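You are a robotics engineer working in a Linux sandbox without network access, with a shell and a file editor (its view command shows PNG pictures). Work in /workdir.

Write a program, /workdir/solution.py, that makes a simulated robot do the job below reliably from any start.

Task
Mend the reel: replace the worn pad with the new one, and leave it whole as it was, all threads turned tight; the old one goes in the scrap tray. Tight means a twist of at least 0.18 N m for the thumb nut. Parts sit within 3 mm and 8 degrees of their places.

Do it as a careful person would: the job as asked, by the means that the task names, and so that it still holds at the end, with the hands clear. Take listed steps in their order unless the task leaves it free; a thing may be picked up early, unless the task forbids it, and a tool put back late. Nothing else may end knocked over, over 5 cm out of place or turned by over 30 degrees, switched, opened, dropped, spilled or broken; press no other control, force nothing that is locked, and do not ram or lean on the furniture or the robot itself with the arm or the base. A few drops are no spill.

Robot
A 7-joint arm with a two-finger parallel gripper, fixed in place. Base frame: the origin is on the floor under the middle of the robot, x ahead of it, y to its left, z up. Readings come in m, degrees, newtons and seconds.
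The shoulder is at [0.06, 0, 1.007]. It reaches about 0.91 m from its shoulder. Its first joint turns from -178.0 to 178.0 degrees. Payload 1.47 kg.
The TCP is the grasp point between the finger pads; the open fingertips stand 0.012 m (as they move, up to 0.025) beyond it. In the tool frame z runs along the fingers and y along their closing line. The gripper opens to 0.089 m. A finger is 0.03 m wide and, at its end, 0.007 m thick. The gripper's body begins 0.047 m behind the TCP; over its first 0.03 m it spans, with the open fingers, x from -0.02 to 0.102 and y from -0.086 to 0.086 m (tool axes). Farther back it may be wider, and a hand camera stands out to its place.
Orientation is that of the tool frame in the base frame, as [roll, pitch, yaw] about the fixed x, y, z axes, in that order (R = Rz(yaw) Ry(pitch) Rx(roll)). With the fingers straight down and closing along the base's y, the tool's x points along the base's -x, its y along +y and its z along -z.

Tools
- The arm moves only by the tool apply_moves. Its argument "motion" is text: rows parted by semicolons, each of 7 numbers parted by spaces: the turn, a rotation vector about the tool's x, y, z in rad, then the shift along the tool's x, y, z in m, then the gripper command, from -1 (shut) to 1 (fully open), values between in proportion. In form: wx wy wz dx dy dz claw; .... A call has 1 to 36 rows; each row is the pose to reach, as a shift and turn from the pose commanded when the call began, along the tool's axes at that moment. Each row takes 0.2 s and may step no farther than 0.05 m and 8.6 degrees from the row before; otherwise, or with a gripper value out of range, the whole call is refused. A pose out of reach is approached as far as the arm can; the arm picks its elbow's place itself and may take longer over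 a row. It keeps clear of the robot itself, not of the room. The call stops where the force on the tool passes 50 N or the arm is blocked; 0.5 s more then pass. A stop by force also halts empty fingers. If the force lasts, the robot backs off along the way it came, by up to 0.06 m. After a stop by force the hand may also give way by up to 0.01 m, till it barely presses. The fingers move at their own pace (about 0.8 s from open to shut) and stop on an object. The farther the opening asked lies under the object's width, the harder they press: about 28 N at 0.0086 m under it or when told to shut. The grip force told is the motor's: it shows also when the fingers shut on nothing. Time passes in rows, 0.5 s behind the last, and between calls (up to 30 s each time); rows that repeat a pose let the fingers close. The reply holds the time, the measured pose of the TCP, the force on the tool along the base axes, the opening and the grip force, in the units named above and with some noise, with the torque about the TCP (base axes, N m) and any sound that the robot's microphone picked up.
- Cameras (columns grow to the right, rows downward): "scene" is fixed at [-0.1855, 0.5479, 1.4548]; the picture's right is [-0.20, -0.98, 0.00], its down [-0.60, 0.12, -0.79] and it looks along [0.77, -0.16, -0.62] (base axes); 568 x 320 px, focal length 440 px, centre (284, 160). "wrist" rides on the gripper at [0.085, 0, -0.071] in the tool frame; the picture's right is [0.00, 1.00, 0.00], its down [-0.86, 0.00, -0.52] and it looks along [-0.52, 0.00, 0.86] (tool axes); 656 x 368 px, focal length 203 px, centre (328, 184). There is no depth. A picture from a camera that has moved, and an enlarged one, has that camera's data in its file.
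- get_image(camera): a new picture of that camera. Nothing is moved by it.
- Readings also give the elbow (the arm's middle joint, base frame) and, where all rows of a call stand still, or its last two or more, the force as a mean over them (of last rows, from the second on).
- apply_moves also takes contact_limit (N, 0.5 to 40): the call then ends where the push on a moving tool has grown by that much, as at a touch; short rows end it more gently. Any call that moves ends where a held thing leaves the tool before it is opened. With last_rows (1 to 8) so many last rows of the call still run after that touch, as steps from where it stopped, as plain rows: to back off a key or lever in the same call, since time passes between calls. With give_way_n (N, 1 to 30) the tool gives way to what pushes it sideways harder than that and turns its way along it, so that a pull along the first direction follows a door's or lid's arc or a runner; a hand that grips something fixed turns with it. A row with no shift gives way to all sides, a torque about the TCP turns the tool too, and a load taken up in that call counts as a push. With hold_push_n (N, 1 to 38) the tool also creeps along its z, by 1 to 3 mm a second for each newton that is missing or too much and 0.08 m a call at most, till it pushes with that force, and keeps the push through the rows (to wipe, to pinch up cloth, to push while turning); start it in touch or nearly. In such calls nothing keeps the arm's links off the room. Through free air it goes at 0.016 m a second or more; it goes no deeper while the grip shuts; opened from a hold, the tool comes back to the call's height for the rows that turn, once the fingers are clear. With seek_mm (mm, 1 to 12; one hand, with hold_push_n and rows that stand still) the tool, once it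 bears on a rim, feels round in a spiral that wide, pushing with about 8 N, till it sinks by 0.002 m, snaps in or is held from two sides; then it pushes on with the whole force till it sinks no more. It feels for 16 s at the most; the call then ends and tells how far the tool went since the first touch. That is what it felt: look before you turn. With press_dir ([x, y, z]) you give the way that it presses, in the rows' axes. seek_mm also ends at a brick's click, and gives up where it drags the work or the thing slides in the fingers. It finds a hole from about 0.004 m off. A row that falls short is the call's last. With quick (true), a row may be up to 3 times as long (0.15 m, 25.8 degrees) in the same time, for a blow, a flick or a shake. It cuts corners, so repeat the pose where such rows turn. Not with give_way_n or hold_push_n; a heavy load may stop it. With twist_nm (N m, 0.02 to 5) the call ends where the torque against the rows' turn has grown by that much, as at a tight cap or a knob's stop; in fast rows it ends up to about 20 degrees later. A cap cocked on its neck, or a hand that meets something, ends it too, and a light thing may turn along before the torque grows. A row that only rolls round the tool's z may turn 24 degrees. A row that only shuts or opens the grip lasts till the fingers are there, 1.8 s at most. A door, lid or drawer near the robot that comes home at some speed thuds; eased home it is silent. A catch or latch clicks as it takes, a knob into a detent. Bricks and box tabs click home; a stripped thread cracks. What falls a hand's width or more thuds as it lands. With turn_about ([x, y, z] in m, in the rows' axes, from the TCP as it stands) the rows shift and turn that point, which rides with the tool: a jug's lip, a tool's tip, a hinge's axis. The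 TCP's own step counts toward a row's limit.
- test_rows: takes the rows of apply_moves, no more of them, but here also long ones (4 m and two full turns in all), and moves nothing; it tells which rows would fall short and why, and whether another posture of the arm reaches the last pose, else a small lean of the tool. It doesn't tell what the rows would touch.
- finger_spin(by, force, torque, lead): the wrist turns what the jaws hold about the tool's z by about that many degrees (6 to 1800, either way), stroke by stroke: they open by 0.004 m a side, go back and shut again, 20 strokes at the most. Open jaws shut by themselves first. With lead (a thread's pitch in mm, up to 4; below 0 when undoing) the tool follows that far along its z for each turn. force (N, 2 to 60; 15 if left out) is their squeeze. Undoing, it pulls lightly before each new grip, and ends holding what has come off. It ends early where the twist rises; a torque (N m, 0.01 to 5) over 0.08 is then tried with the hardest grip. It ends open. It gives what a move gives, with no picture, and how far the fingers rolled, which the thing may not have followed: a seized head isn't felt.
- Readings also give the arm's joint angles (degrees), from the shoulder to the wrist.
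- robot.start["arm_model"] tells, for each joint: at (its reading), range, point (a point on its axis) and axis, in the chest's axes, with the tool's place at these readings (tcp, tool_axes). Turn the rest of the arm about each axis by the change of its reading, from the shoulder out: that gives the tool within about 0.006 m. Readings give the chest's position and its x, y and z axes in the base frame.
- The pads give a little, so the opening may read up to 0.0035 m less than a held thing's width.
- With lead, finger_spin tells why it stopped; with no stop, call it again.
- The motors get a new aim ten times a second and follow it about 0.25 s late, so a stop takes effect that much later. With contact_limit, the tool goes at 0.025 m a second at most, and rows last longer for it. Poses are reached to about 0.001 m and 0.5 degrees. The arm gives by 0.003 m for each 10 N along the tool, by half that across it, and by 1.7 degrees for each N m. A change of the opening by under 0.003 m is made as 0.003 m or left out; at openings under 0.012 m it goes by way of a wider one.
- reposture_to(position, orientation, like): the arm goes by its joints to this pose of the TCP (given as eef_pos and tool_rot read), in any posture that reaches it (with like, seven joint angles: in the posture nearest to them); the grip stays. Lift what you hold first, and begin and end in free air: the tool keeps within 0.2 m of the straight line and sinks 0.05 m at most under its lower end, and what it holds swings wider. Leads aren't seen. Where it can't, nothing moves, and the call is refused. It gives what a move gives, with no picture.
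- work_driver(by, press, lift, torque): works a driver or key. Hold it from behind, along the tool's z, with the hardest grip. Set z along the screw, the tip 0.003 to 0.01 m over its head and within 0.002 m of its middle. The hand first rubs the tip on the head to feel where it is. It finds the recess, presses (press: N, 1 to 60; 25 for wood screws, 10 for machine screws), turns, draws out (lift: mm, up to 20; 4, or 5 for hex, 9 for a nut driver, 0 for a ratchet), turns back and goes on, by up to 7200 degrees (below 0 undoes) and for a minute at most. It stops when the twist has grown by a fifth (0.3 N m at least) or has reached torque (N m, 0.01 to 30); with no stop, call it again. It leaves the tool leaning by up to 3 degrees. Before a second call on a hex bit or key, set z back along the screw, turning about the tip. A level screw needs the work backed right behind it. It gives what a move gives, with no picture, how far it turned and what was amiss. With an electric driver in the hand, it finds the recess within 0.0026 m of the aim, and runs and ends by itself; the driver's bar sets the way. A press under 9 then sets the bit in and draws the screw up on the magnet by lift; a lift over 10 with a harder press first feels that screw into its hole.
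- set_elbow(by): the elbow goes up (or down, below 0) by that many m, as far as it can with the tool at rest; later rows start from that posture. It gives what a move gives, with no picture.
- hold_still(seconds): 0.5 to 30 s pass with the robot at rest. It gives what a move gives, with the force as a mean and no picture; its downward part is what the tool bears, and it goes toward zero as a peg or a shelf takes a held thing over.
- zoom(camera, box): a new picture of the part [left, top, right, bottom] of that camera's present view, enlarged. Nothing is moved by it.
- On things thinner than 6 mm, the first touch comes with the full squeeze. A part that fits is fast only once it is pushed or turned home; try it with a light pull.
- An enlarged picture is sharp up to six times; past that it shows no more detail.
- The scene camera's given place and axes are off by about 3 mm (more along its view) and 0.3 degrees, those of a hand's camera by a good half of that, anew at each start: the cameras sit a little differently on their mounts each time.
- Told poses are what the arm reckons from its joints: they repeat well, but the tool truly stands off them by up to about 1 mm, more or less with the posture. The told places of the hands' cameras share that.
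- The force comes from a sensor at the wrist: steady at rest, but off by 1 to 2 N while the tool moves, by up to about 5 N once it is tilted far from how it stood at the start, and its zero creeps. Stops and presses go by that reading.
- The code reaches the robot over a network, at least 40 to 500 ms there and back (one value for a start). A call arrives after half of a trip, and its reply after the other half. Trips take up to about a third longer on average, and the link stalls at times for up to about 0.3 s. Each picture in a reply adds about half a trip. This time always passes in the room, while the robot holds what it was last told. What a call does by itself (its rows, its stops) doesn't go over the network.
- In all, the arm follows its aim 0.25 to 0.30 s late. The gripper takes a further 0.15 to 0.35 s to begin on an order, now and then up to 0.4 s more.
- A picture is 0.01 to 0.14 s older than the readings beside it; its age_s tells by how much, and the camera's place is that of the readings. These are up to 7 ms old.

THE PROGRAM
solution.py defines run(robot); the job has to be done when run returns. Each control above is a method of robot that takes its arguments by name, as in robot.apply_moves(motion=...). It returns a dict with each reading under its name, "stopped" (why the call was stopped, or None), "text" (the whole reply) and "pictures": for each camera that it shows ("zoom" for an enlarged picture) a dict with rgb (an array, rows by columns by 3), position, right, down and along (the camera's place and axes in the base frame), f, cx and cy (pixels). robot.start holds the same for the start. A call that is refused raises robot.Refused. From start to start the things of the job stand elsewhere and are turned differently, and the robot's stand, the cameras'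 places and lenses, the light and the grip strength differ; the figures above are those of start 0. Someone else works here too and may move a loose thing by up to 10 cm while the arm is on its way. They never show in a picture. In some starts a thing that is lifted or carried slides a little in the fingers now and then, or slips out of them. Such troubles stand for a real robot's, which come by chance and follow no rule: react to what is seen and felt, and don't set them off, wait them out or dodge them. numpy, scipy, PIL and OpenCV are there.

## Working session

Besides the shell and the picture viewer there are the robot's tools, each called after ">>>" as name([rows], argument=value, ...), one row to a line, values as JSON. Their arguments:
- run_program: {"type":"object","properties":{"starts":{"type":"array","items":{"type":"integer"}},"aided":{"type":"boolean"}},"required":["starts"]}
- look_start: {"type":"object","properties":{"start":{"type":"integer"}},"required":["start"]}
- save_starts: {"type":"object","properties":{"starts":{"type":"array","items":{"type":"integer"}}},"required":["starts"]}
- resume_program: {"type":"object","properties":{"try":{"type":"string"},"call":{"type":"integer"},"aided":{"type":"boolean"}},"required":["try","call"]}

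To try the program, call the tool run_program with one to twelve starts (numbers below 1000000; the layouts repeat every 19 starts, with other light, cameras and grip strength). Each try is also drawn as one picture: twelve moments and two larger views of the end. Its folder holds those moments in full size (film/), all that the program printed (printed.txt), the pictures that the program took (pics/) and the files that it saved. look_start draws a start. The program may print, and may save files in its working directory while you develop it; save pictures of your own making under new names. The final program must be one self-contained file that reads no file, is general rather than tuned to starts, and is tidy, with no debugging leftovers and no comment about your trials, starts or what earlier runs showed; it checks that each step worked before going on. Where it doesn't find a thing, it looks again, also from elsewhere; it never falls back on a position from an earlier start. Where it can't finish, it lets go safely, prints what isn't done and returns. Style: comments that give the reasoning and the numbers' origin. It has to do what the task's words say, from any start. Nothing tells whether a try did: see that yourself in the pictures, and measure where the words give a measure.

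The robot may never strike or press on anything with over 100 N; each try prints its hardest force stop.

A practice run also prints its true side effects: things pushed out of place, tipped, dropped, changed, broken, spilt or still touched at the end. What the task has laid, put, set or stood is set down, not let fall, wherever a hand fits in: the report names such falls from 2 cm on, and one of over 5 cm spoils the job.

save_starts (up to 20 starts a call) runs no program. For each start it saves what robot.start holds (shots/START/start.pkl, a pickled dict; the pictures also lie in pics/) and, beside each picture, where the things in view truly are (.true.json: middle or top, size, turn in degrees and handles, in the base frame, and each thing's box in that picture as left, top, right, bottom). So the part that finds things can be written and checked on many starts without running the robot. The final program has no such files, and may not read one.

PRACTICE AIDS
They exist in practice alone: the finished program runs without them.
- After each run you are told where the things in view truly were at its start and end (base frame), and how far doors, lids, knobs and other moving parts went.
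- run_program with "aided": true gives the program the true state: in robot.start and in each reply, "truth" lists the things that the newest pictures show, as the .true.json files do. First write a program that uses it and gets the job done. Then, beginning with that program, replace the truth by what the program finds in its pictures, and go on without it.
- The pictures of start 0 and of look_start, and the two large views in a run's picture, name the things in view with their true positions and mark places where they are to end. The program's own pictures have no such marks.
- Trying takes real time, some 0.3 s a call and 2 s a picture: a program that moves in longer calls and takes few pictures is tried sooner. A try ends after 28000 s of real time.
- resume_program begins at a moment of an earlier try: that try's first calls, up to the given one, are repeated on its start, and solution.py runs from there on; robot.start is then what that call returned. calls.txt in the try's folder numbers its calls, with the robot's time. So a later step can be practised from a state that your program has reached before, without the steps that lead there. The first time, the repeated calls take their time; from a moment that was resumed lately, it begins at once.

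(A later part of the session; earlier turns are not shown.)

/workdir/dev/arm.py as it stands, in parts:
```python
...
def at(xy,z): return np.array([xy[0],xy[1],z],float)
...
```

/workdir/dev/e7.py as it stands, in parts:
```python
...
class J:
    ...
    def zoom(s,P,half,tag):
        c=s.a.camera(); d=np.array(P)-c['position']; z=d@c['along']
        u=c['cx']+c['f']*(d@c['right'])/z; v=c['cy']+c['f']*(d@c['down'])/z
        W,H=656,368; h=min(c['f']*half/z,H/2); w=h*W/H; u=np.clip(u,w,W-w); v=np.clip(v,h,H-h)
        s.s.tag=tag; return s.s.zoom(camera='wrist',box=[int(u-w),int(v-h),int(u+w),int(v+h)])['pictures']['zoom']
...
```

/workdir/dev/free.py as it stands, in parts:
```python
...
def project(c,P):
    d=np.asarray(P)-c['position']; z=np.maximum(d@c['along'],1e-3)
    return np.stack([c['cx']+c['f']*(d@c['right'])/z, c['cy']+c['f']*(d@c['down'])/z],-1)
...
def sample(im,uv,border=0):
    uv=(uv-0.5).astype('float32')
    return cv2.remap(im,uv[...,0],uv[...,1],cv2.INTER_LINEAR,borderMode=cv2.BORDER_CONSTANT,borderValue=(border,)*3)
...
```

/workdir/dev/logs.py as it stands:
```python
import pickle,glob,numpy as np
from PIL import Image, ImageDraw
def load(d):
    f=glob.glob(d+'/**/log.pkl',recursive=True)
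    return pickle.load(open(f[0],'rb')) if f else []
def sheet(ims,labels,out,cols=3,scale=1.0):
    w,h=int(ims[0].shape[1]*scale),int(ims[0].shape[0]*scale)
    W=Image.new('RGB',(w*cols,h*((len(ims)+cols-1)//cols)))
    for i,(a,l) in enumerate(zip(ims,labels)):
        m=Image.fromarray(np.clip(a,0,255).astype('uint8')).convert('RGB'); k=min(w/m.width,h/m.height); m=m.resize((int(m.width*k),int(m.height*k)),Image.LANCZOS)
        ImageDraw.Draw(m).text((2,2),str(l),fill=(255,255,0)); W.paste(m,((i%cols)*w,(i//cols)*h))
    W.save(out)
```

View /workdir/m1.png

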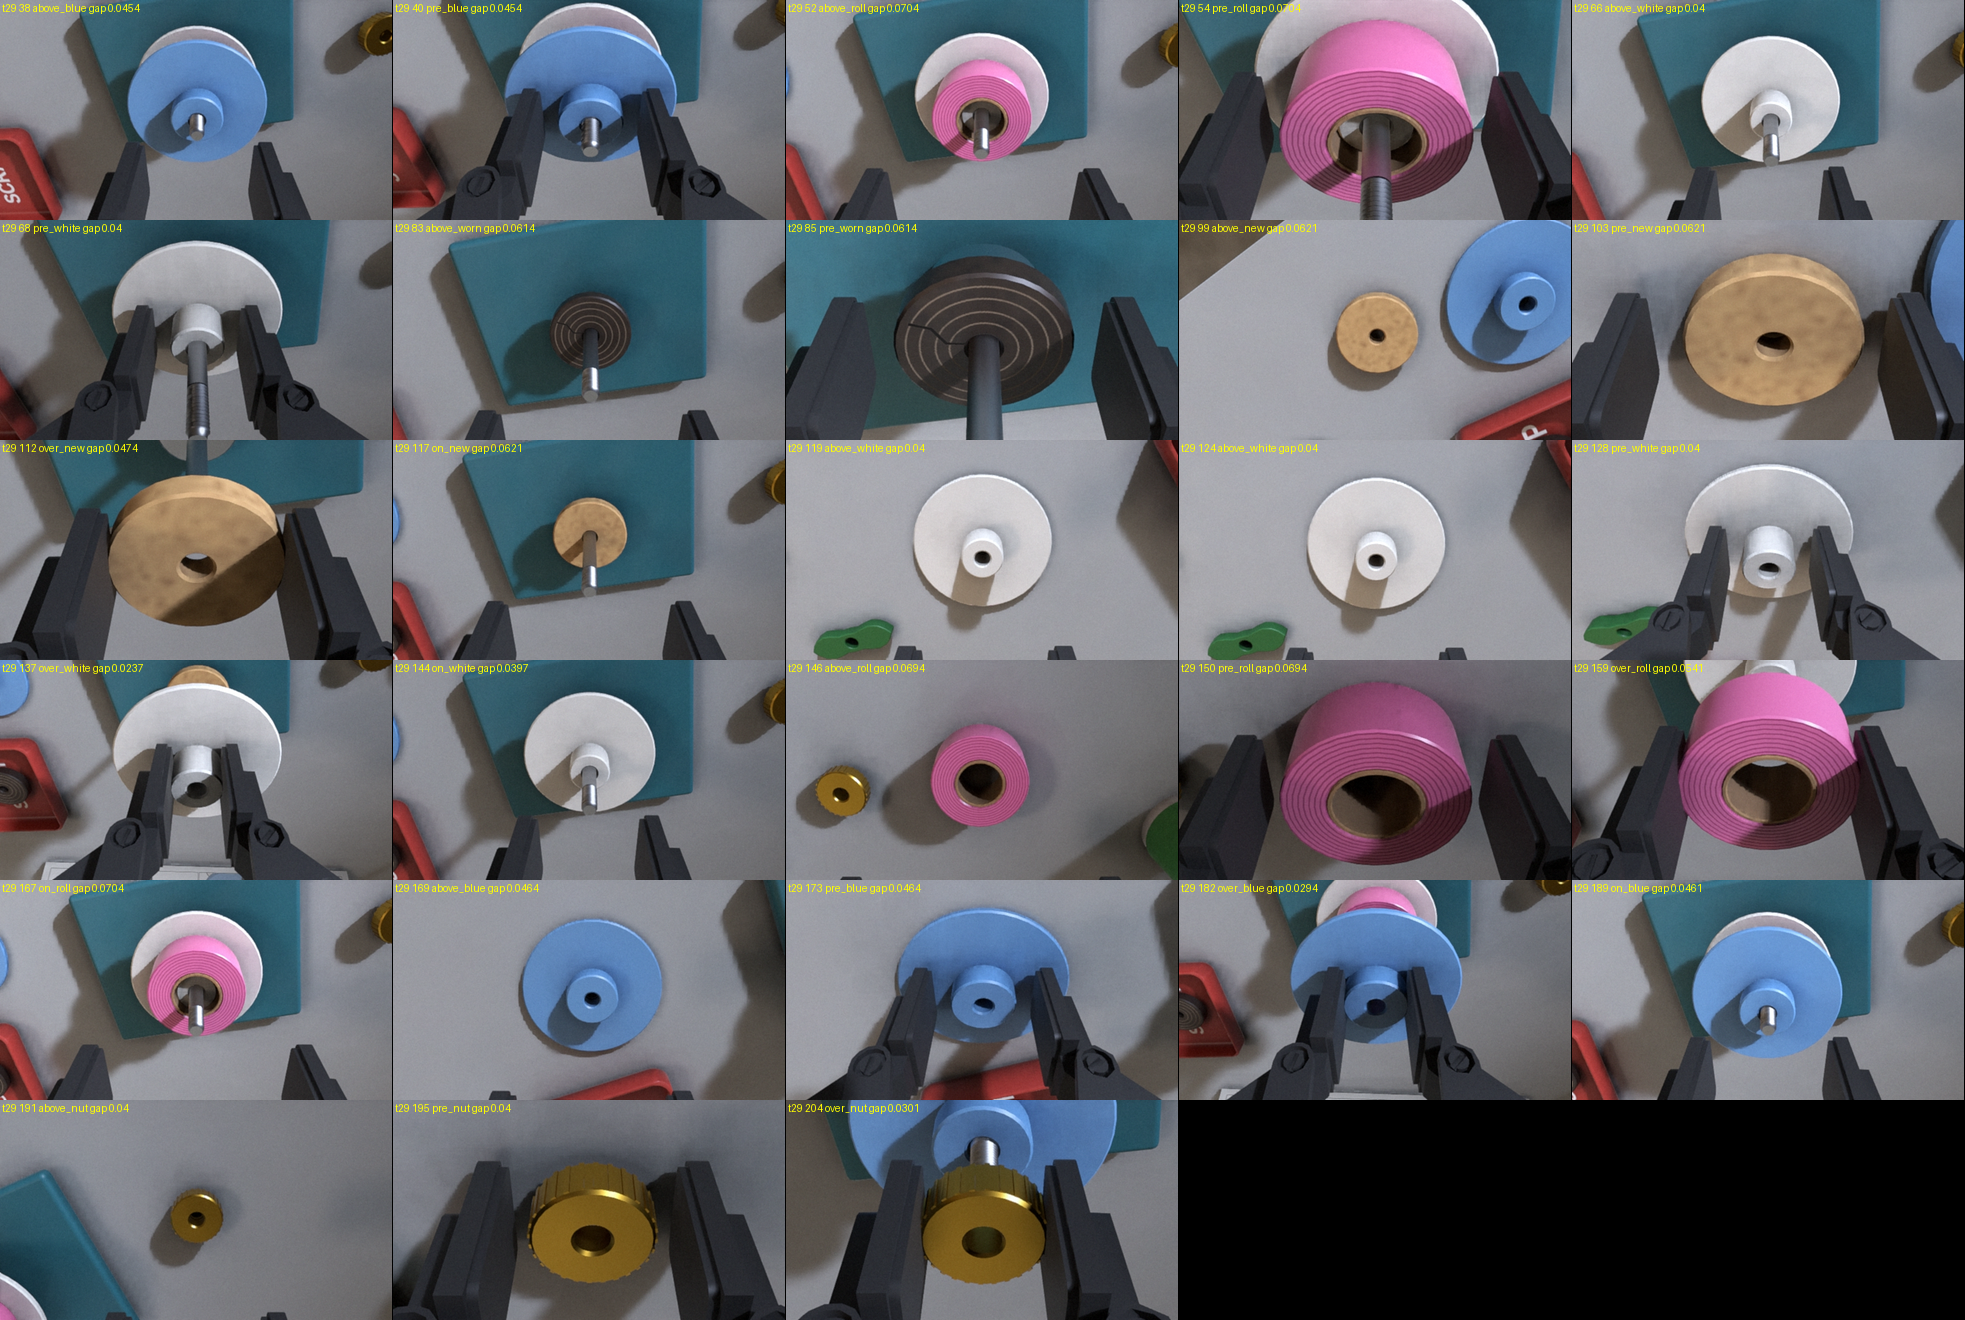

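```bash
cd /workdir; cat > /tmp/col.py <<'E'
import sys,glob,re; sys.path.insert(0,'dev')
from logs import *
from free import *
import collections
NAMES={'nut':('thumb nut',0.010,0.0075),'blue':('blue reel flange',0.030,-0.004),'roll':('satin ribbon roll',0.021,0.0125),'white':('white reel flange',0.033,-0.007),'new':('new pad',0.015,0.0045),'worn':('worn pad',0.015,0.0045),'base':('reel base',0.056,-0.037),'tray':('scrap tray',0.035,-0.006)}
st=collections.defaultdict(list)
a=np.linspace(0,2*np.pi,40,endpoint=False)
def ring(c,r,dz): return np.stack([c[0]+r*np.cos(a),c[1]+r*np.sin(a),np.full(40,c[2]+dz)],-1)[None]
for d in sorted(glob.glob('runs/00[89]_*'))+sorted(glob.glob('runs/010_*')):
    L=load(d)
    for l in L:
        ks=[]
        m=re.fullmatch(r'(above|parked|on)_(\w+)',l['tag'])
        if m and 'runs/010' in d: ks=[m[2]]
        if l['tag']=='survey': ks=['nut','blue','new','base','tray']
        if l['tag']=='start' and l['cam']=='scene': ks=['blue','base']
        rgb=l['pic']['rgb'].astype('float32')
        px=rgb[::4,::4].reshape(-1,3); mx=px.max(1); sat=1-px.min(1)/(mx+1)
        if l['tag'] in('survey','start'):
            g=px[(sat<0.3)&(mx>np.median(mx))&(mx<250)]; wb=np.median(g/g.mean(1,keepdims=True),0)
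            st['wb_'+l['cam']].append([*wb,np.median(g.mean(1))])
        for k in ks:
            n,r,dz=NAMES[k]
            if n not in l['truth']: continue
            c=np.median(sample(rgb,project(l['pic'],ring(l['truth'][n]['centre'],r,dz)))[0],0)
            if c.max()<5: continue
            h=cv2.cvtColor((c/wb/255).astype('float32')[None,None],cv2.COLOR_RGB2HSV)[0,0]
            st[k+'_'+l['cam']+('_s' if l['tag']=='survey' else '')].append([(h[0]+60)%360-60,h[1],h[2]])
for k,v in sorted(st.items()):
    v=np.array(v); print(k,len(v),*[np.round(np.percentile(v[:,i],[0,5,50,95,100]),2) for i in range(v.shape[1])])
E
python /tmp/col.py
```

```text
base_scene 36 [191.85 191.98 193.97 199.   199.55] [0.41 0.43 0.49 0.53 0.55] [0.23 0.29 0.42 0.51 0.53]
base_wrist_s 36 [188.47 189.31 191.76 195.94 197.37] [0.44 0.47 0.49 0.53 0.54] [0.34 0.34 0.43 0.57 0.65]
blue_scene 36 [210.4  211.6  213.44 217.68 222.93] [0.37 0.39 0.44 0.5  0.5 ] [0.41 0.52 0.7  0.84 0.87]
blue_wrist 48 [210.55 210.89 211.99 213.5  216.51] [0.38 0.41 0.46 0.5  0.5 ] [0.48 0.57 0.75 0.88 0.91]
blue_wrist_s 36 [210.66 211.86 213.35 214.53 214.96] [0.42 0.43 0.45 0.48 0.5 ] [0.59 0.59 0.73 0.94 1.01]
new_wrist 24 [31.37 31.69 32.92 33.67 34.03] [0.44 0.44 0.46 0.48 0.49] [0.57 0.59 0.71 0.88 0.9 ]
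new_wrist_s 36 [30.54 31.96 33.1  33.85 38.13] [0.35 0.41 0.45 0.49 0.56] [0.35 0.64 0.76 0.91 0.97]
nut_wrist 23 [38.85 38.98 39.87 40.83 40.98] [0.8  0.8  0.81 0.83 0.84] [0.33 0.35 0.46 0.55 0.56]
nut_wrist_s 36 [35.79 38.09 39.68 41.11 41.5 ] [0.6  0.65 0.73 0.79 0.82] [0.32 0.37 0.53 0.68 0.73]
roll_wrist 49 [-33.74 -31.24 -27.49 -24.22 -23.33] [0.45 0.46 0.49 0.53 0.55] [0.61 0.64 0.76 0.92 0.95]
tray_wrist_s 30 [2.76 2.77 3.82 5.07 5.2 ] [0.61 0.62 0.65 0.67 0.7 ] [0.38 0.48 0.59 0.72 0.8 ]
wb_scene 36 [0.96 0.98 1.02 1.07 1.11] [0.98 0.99 1.   1.01 1.01] [0.92 0.93 0.97 1.02 1.03] [111.67 120.62 167.67 193.83 198.67]
wb_wrist 72 [0.98 0.98 1.03 1.06 1.11] [0.97 0.99 1.   1.01 1.02] [0.88 0.94 0.97 1.02 1.03] [108.33 123.5  165.   198.27 214.  ]
white_wrist 50 [  6.81  26.97  35.7  193.64 212.37] [0.   0.01 0.04 0.07 0.12] [0.55 0.64 0.83 0.93 0.95]
worn_wrist 24 [20.71 20.86 24.28 27.66 27.81] [0.2  0.22 0.25 0.3  0.3 ] [0.15 0.16 0.23 0.27 0.29]
```

```bash
cd /workdir; cat > dev/see.py <<'E'
import numpy as np, cv2
from scipy.optimize import least_squares
from scipy.spatial.transform import Rotation
UP=np.array([0,0,1.])
def tip(gap): return 0.012-0.04204+np.sqrt(0.055**2-(gap/2-0.0089)**2)
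def rot(v): return cv2.Rodrigues(np.asarray(v,float))[0]
def disc(r,z0,z1,edge,n=72):
    a=np.linspace(0,2*np.pi,n,endpoint=False); N=np.c_[np.cos(a),np.sin(a)]
    return dict(xy=r*N,n=N,z0=z0,z1=z1,edge=edge,r=r)
def slab(a,b,z0,z1,edge,corner=0.012,n=20):
    t=np.linspace(-1,1,n); one=np.ones(n); a,b=a/2,b/2
    xy=np.r_[np.c_[a*one,(b-corner)*t],np.c_[-a*one,(b-corner)*t],np.c_[(a-corner)*t,b*one],np.c_[(a-corner)*t,-b*one]]
    return dict(xy=xy,n=np.repeat([[1.,0],[-1,0],[0,1],[0,-1]],n,0),z0=z0,z1=z1,edge=edge,r=None)
def silhouette(s,eye):
    xy,n,e=s['xy'],s['n'],s['edge']
    v=eye-np.c_[xy,np.full(len(xy),(s['z0']+s['z1'])/2)]
    N=np.c_[abs(v[:,2:])*n,-np.sign(v[:,2])*(v[:,:2]*n).sum(1)]; N/=np.linalg.norm(N,axis=1,keepdims=True)+1e-12
    P=np.c_[xy-e*n,np.where(N[:,2]>0,s['z1']-e,s['z0']+e)]+e*N
    d=np.hypot(*eye[:2])
    if s['r'] and d>1.2*s['r'] and s['z1']-s['z0']>0.006:
        z=np.arange(s['z0']+0.002,s['z1']-0.001,0.002)
        for sign in(1,-1):
            a=np.arctan2(eye[1],eye[0])+sign*np.arccos(s['r']/d); m=np.tile([np.cos(a),np.sin(a),0],(len(z),1))
            P=np.r_[P,s['r']*m+z[:,None]*UP]; N=np.r_[N,m]
    return P,N
def ring(r,z,eye,n=28):
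    a=np.linspace(0,2*np.pi,n,endpoint=False); P=np.c_[r*np.cos(a),r*np.sin(a),np.full(n,z)]
    N=np.cross(np.c_[-np.sin(a),np.cos(a),0*a],eye-P); return P,N/np.linalg.norm(N,axis=1,keepdims=True)
def behind_cylinder(P,eye,r,z0,z1):
    d=eye-P; dz=np.where(abs(d[:,2])<1e-9,1e-9,d[:,2])
    t=np.sort(np.c_[(z0-P[:,2])/dz,(z1-P[:,2])/dz],1); lo,hi=np.maximum(t[:,0],0),np.minimum(t[:,1],1)
    m=np.clip(-(P[:,:2]*d[:,:2]).sum(1)/((d[:,:2]**2).sum(1)+1e-12),lo,np.maximum(lo,hi))
    return (hi>lo)&(np.linalg.norm(P[:,:2]+m[:,None]*d[:,:2],axis=1)<r)
class View:
    def __init__(s,pic,p=None,R=None,gap=None):
        s.rgb=np.asarray(pic['rgb'],np.float32); s.f,s.c=pic['f'],np.array([pic['cx'],pic['cy']])
        s.told=np.array(pic['position'],float),np.array([pic['right'],pic['down'],pic['along']],float).T
        s.p,s.R,s.gap=p,R,gap; s.mount(np.zeros(6)); s.blurred={}
    def mount(s,m):
        s.eye,s.axes=s.told
        if s.R is not None: s.eye,s.axes=s.eye+s.R@m[:3],rot(s.R@m[3:6])@s.axes
        return s
    def depth(s,P): return np.maximum((P-s.eye)@s.axes[:,2],1e-3)
    def pixel(s,P): return s.c+s.f*((P-s.eye)@s.axes[:,:2])/s.depth(P)[...,None]
    def smooth(s,sigma):
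        sigma=round(max(sigma,0.7),1)
        if sigma not in s.blurred: s.blurred[sigma]=cv2.GaussianBlur(s.rgb,(0,0),sigma)
        return s.blurred[sigma]
    def shows(s,P):
        uv=s.pixel(P); ok=((uv>4)&(uv<2*s.c-4)).all(-1)
        if s.R is not None:
            q,e=(P-s.p)@s.R,(s.eye-s.p)@s.R
            for x in(-0.012,0,0.012):
                t=np.clip((x-q[...,0])/(e[0]-q[...,0]+1e-9),0,1)[...,None]; h=q+t*(e-q)
                back=tip(s.gap)+0.0015-h[...,2]; out=abs(h[...,1])-s.gap/2+0.0012
                ok&=~((abs(h[...,0])<0.0135)&(back>0)&(out>0)&(out<0.011+np.maximum(0,back-0.012)))
        return ok
def sample(im,uv,border=None):
    uv=(uv-0.5).astype(np.float32)
    if border is None: return cv2.remap(im,uv[...,0],uv[...,1],cv2.INTER_LINEAR,borderMode=cv2.BORDER_REPLICATE)
    return cv2.remap(im,uv[...,0],uv[...,1],cv2.INTER_LINEAR,borderMode=cv2.BORDER_CONSTANT,borderValue=(border,)*3)
def contrast(a,b):
    mean=(a+b)/2+6; size=np.linalg.norm(mean,axis=-1,keepdims=True); u=mean/size; d=(a-b)/size
    shade=(d*u).sum(-1); return np.sqrt(shade**2+9*np.maximum((d*d).sum(-1)-shade**2,0))
def outline(view,body,pose,others=()):
    R,t=pose; eye=(view.eye-t)@R; rings=[silhouette(body['rim'],eye)]
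    if body.get('hole'):
        z=body['h'] if eye[2]>body['h']+0.02 else 0 if eye[2]<-0.02 else None
        if z is not None: rings.append(ring(body['hole'],z,eye))
    P,N=map(np.concatenate,zip(*rings)); W=P@R.T+t; ok=view.shows(W)
    if body.get('hub'): ok[:len(rings[0][0])]&=~behind_cylinder(rings[0][0],eye,*body['hub'])
    for other,(Ro,to) in others:
        for c in other['solids']: ok&=~behind_cylinder((W-to)@Ro,(view.eye-to)@Ro,c[0]+0.0008,c[1],c[2]+0.0005)
    n=(N@R.T)@view.axes[:,:2]
    return P[ok],(n/(np.linalg.norm(n,axis=1,keepdims=True)+1e-12))[ok]
def find_edges(view,W,n,reach):
    px=view.f/np.median(view.depth(W)); uv=view.pixel(W)
    sigma=max(0.8,0.00022*px); w=max(reach*px,1.5); s=np.linspace(-w,w,2*int(np.ceil(w/(0.5*sigma)))+3)
    im=view.smooth(sigma); line=uv[:,None]+s[None,:,None]*n[:,None]
    c=contrast(sample(im,line+sigma*n[:,None]),sample(im,line-sigma*n[:,None]))
    peak=(c[:,1:-1]>=c[:,:-2])&(c[:,1:-1]>=c[:,2:])
    i=(np.sqrt(c[:,1:-1])*peak*(1-0.5*(s[1:-1]/w)**2)).argmax(1)+1; k=np.arange(len(uv))
    l,m,r=c[k,i-1],c[k,i],c[k,i+1]; at=s[i]+np.clip(0.5*(r-l)/(2*m-l-r+1e-9),-1,1)*(s[1]-s[0])
    return uv+at[:,None]*n,np.clip(m/0.12,0,1)*peak[k,i-1]*(m>0.02),max(0.00018,0.3/px)
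def fit(views,scene,x,prior,spread,reaches=(0.002,0.001,0.0007),mount=None):
    """scene(x, view) -> list of (body, pose)"""
    x=np.array(x,float); spread=np.array(spread,float); prior=np.array(prior,float)
    for reach in reaches:
        seen=[]
        for v in views:
            if mount: v.mount(mount(x))
            things=scene(x,v); found=[]
            for j,(body,pose) in enumerate(things):
                P,n=outline(v,body,pose,things[:j]+things[j+1:]) if body.get('rim') else ([],0)
                if len(P)>3: found.append((j,P,n,*find_edges(v,P@pose[0].T+pose[1],n,reach)))
            seen.append((v,found))
        def misses(x):
            out=[]
            for v,found in seen:
                if mount: v.mount(mount(x))
                things=scene(x,v)
                for j,P,n,q,w,noise in found:
                    W=P@things[j][1][0].T+things[j][1][1]
                    out.append(((v.pixel(W)-q)*n).sum(1)*v.depth(W)/v.f/max(noise,reach/4))
            return np.concatenate(out) if out else np.zeros(0)
        weight=np.concatenate([f[4] for _,found in seen for f in found]+[[]])
        if len(weight)<12: return x,0.,None
        for _ in range(4):
            r=misses(x); J=np.stack([(misses(x+1e-3*d)-r)/1e-3 for d in np.diag(spread)],1)
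            w=0.1*weight/(1+r*r)
            H=J.T@(w[:,None]*J)+np.eye(len(x))
            x=x-spread*np.linalg.solve(H,J.T@(w*r)+(x-prior)/spread)
    r=misses(x)
    return x,float(np.mean((abs(r)<2)&(weight>0.2))),dict(seen=seen,sd=spread*np.sqrt(np.diag(np.linalg.inv(H))),r=r,w=weight)
def part(r,thick,h,edge,hole,hub=None):
    return dict(rim=disc(r,0,thick,edge),h=h,hole=hole,hub=hub and (hub+0.001,thick,h+0.001),solids=[(r,0,thick)]+([(hub,thick,h)] if hub else []))
BODY=dict(nut=part(0.0150,0.015,0.015,0.0012,0.0047),blue=part(0.042,0.004,0.016,0.0007,0.0047,0.015),roll=part(0.028,0.025,0.025,0.0007,0.0148),
 white=part(0.042,0.004,0.022,0.0007,0.0047,0.012),new=part(0.024,0.009,0.009,0.0007,0.0047),worn=part(0.024,0.009,0.009,0.0007,0.0047),
 base=dict(rim=slab(0.15,0.12,0,0.012,0.0015),solids=[(0.018,0,0.03)]),spindle=dict(rim=disc(0.004,0.03,0.098,0.0012,24),solids=[(0.004,0.03,0.098)]))
SEAT=dict(new=0.770,worn=0.770,white=0.779,roll=0.783,blue=0.808,nut=0.824)
E
cat > dev/viz.py <<'E'
import sys; sys.path.insert(0,'/workdir/dev')
from logs import *
import glob,re,cv2
NAME=dict(nut='thumb nut',blue='blue reel flange',roll='satin ribbon roll',white='white reel flange',new='new pad',worn='worn pad',base='reel base')
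def draw(v,things,found,k=1):
    im=cv2.resize(v.rgb.astype('uint8'),None,fx=k,fy=k,interpolation=cv2.INTER_CUBIC)
    for j,P,n,q,w,noise in found:
        uv=v.pixel(P@things[j][1][0].T+things[j][1][1])
        for a,b,ww in zip(uv,q,w):
            if ww>0.2: cv2.circle(im,tuple((b*k*16-8).astype(int)),20,(255,0,0),-1,cv2.LINE_AA,4)
            cv2.circle(im,tuple((a*k*16-8).astype(int)),14,(0,255,0),-1,cv2.LINE_AA,4)
    return im
E
cat > /tmp/t1.py <<'E'
import sys,time; sys.path.insert(0,'dev')
from viz import *
from see import *
I=np.eye(3); ims=[];labs=[]
def nohole(b): return dict(b,hole=None)
for d in sorted(glob.glob('runs/010_*')):
    L=load(d); C=[l for l in L if l['tag']=='cal']; V=[View(l['pic'],l['p'],l['R'],l['gap']) for l in C]
    T=C[0]['truth']; c=T['thumb nut']['centre']; yaw=np.radians(T['reel base']['yaw'])
    def scene(x,v):
        return [(BODY['base'],(rot([0,0,x[8]]),np.array([x[6],x[7],0.74+x[11]]))),(nohole(BODY['blue']),(I,np.array([x[6]+x[9],x[7]+x[10],0.808]))),(nohole(BODY['nut']),(I,np.array([x[6],x[7],0.824]))),
          (dict(BODY['white'],rim=None),(I,np.array([x[6],x[7],0.779])))]
    x0=[0]*6+[c[0],c[1],yaw,0,0,0]; t0=time.time()
    x,q,info=fit(V,scene,x0,x0,[0.002]*3+[0.004]*3+[0.005,0.005,0.05,0.0004,0.0004,0.002],(0.004,0.003,0.0015,0.001,0.0007),mount=lambda x:x[:6])
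    print(d[-3:],'t',np.round(x[:3]*1e3,2),'r',np.round(np.degrees(x[3:6]),2),'dxy',np.round((x[6:8]-c[:2])*1e3,2),np.round(x[9:]*1e3,2),'q %.2f'%q,np.round(info['sd'][:3]*1e3,2),np.round(np.degrees(info['sd'][3:6]),2),'%.2fs'%(time.time()-t0))
    if len(ims)<6:
        for v,f in info['seen'][::2]: ims.append(draw(v,scene(x,v),f,1.5)); labs.append(d)
sheet(ims,labs,'m1.png',2,1)
E
python /tmp/t1.py
```

```text
t21 t [ 1.48  0.51 -1.13] r [-0.1  -0.09 -0.01] dxy [-0.34  0.2 ] [-0.18  0.1   0.58] q 0.76 [0.3  0.38 0.18] [0.05 0.1  0.23] 0.22s
t23 t [ 0.59  0.46 -0.02] r [ 0.05 -0.18 -0.01] dxy [-0.25  0.02] [-0.09 -0.07  0.88] q 0.83 [0.28 0.37 0.21] [0.05 0.1  0.23] 0.27s
t26 t [ 2.09 -0.04 -0.91] r [0.16 0.02 0.  ] dxy [ 0.57 -0.46] [0.12 0.07 1.06] q 0.76 [0.3  0.38 0.2 ] [0.05 0.1  0.23] 0.20s
t27 t [0.21 0.65 0.39] r [-0.05 -0.12 -0.02] dxy [0.16 0.13] [-0.07  0.04  1.12] q 0.81 [0.29 0.37 0.19] [0.05 0.09 0.23] 0.21s
t28 t [2.24 1.21 0.2 ] r [-0.14 -0.1  -0.03] dxy [0.29 1.39] [-0.13 -0.13  1.34] q 0.79 [0.28 0.38 0.18] [0.05 0.09 0.23] 0.20s
t29 t [ 1.07 -0.09 -0.17] r [-0.01  0.15  0.  ] dxy [-0.15 -0.53] [-0.16  0.05  1.05] q 0.79 [0.29 0.37 0.19] [0.05 0.09 0.23] 0.21s
t33 t [ 0.41 -1.11 -3.13] r [-0.2  -0.09  0.01] dxy [ 0.1  -0.28] [-0.03 -0.12  1.14] q 0.82 [0.29 0.37 0.2 ] [0.05 0.1  0.23] 0.21s
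t35 t [-0.45  0.79  0.11] r [ 0.19 -0.13 -0.02] dxy [1.13 0.02] [0.02 0.08 0.87] q 0.75 [0.29 0.37 0.18] [0.05 0.09 0.23] 0.20s
t38 t [ 1.67  0.35 -1.15] r [ 0.1  -0.09 -0.01] dxy [0.02 1.33] [ 0.05 -0.16  0.98] q 0.84 [0.28 0.37 0.2 ] [0.05 0.1  0.22] 0.20s
t39 t [-1.68 -0.71  1.91] r [-0.03 -0.22  0.02] dxy [0.11 0.83] [-0.13 -0.02  1.16] q 0.81 [0.28 0.36 0.19] [0.05 0.09 0.23] 0.22s
t50 t [ 0.43 -0.26  0.86] r [ 0.14 -0.09  0.01] dxy [-0.2  -0.21] [0.03 0.06 1.04] q 0.83 [0.29 0.37 0.19] [0.05 0.1  0.23] 0.18s
t55 t [ 2.14  1.17 -1.29] r [ 0.03 -0.14 -0.01] dxy [-1.35  0.19] [-0.04  0.08  0.78] q 0.77 [0.3  0.38 0.21] [0.05 0.1  0.22] 0.21s
```

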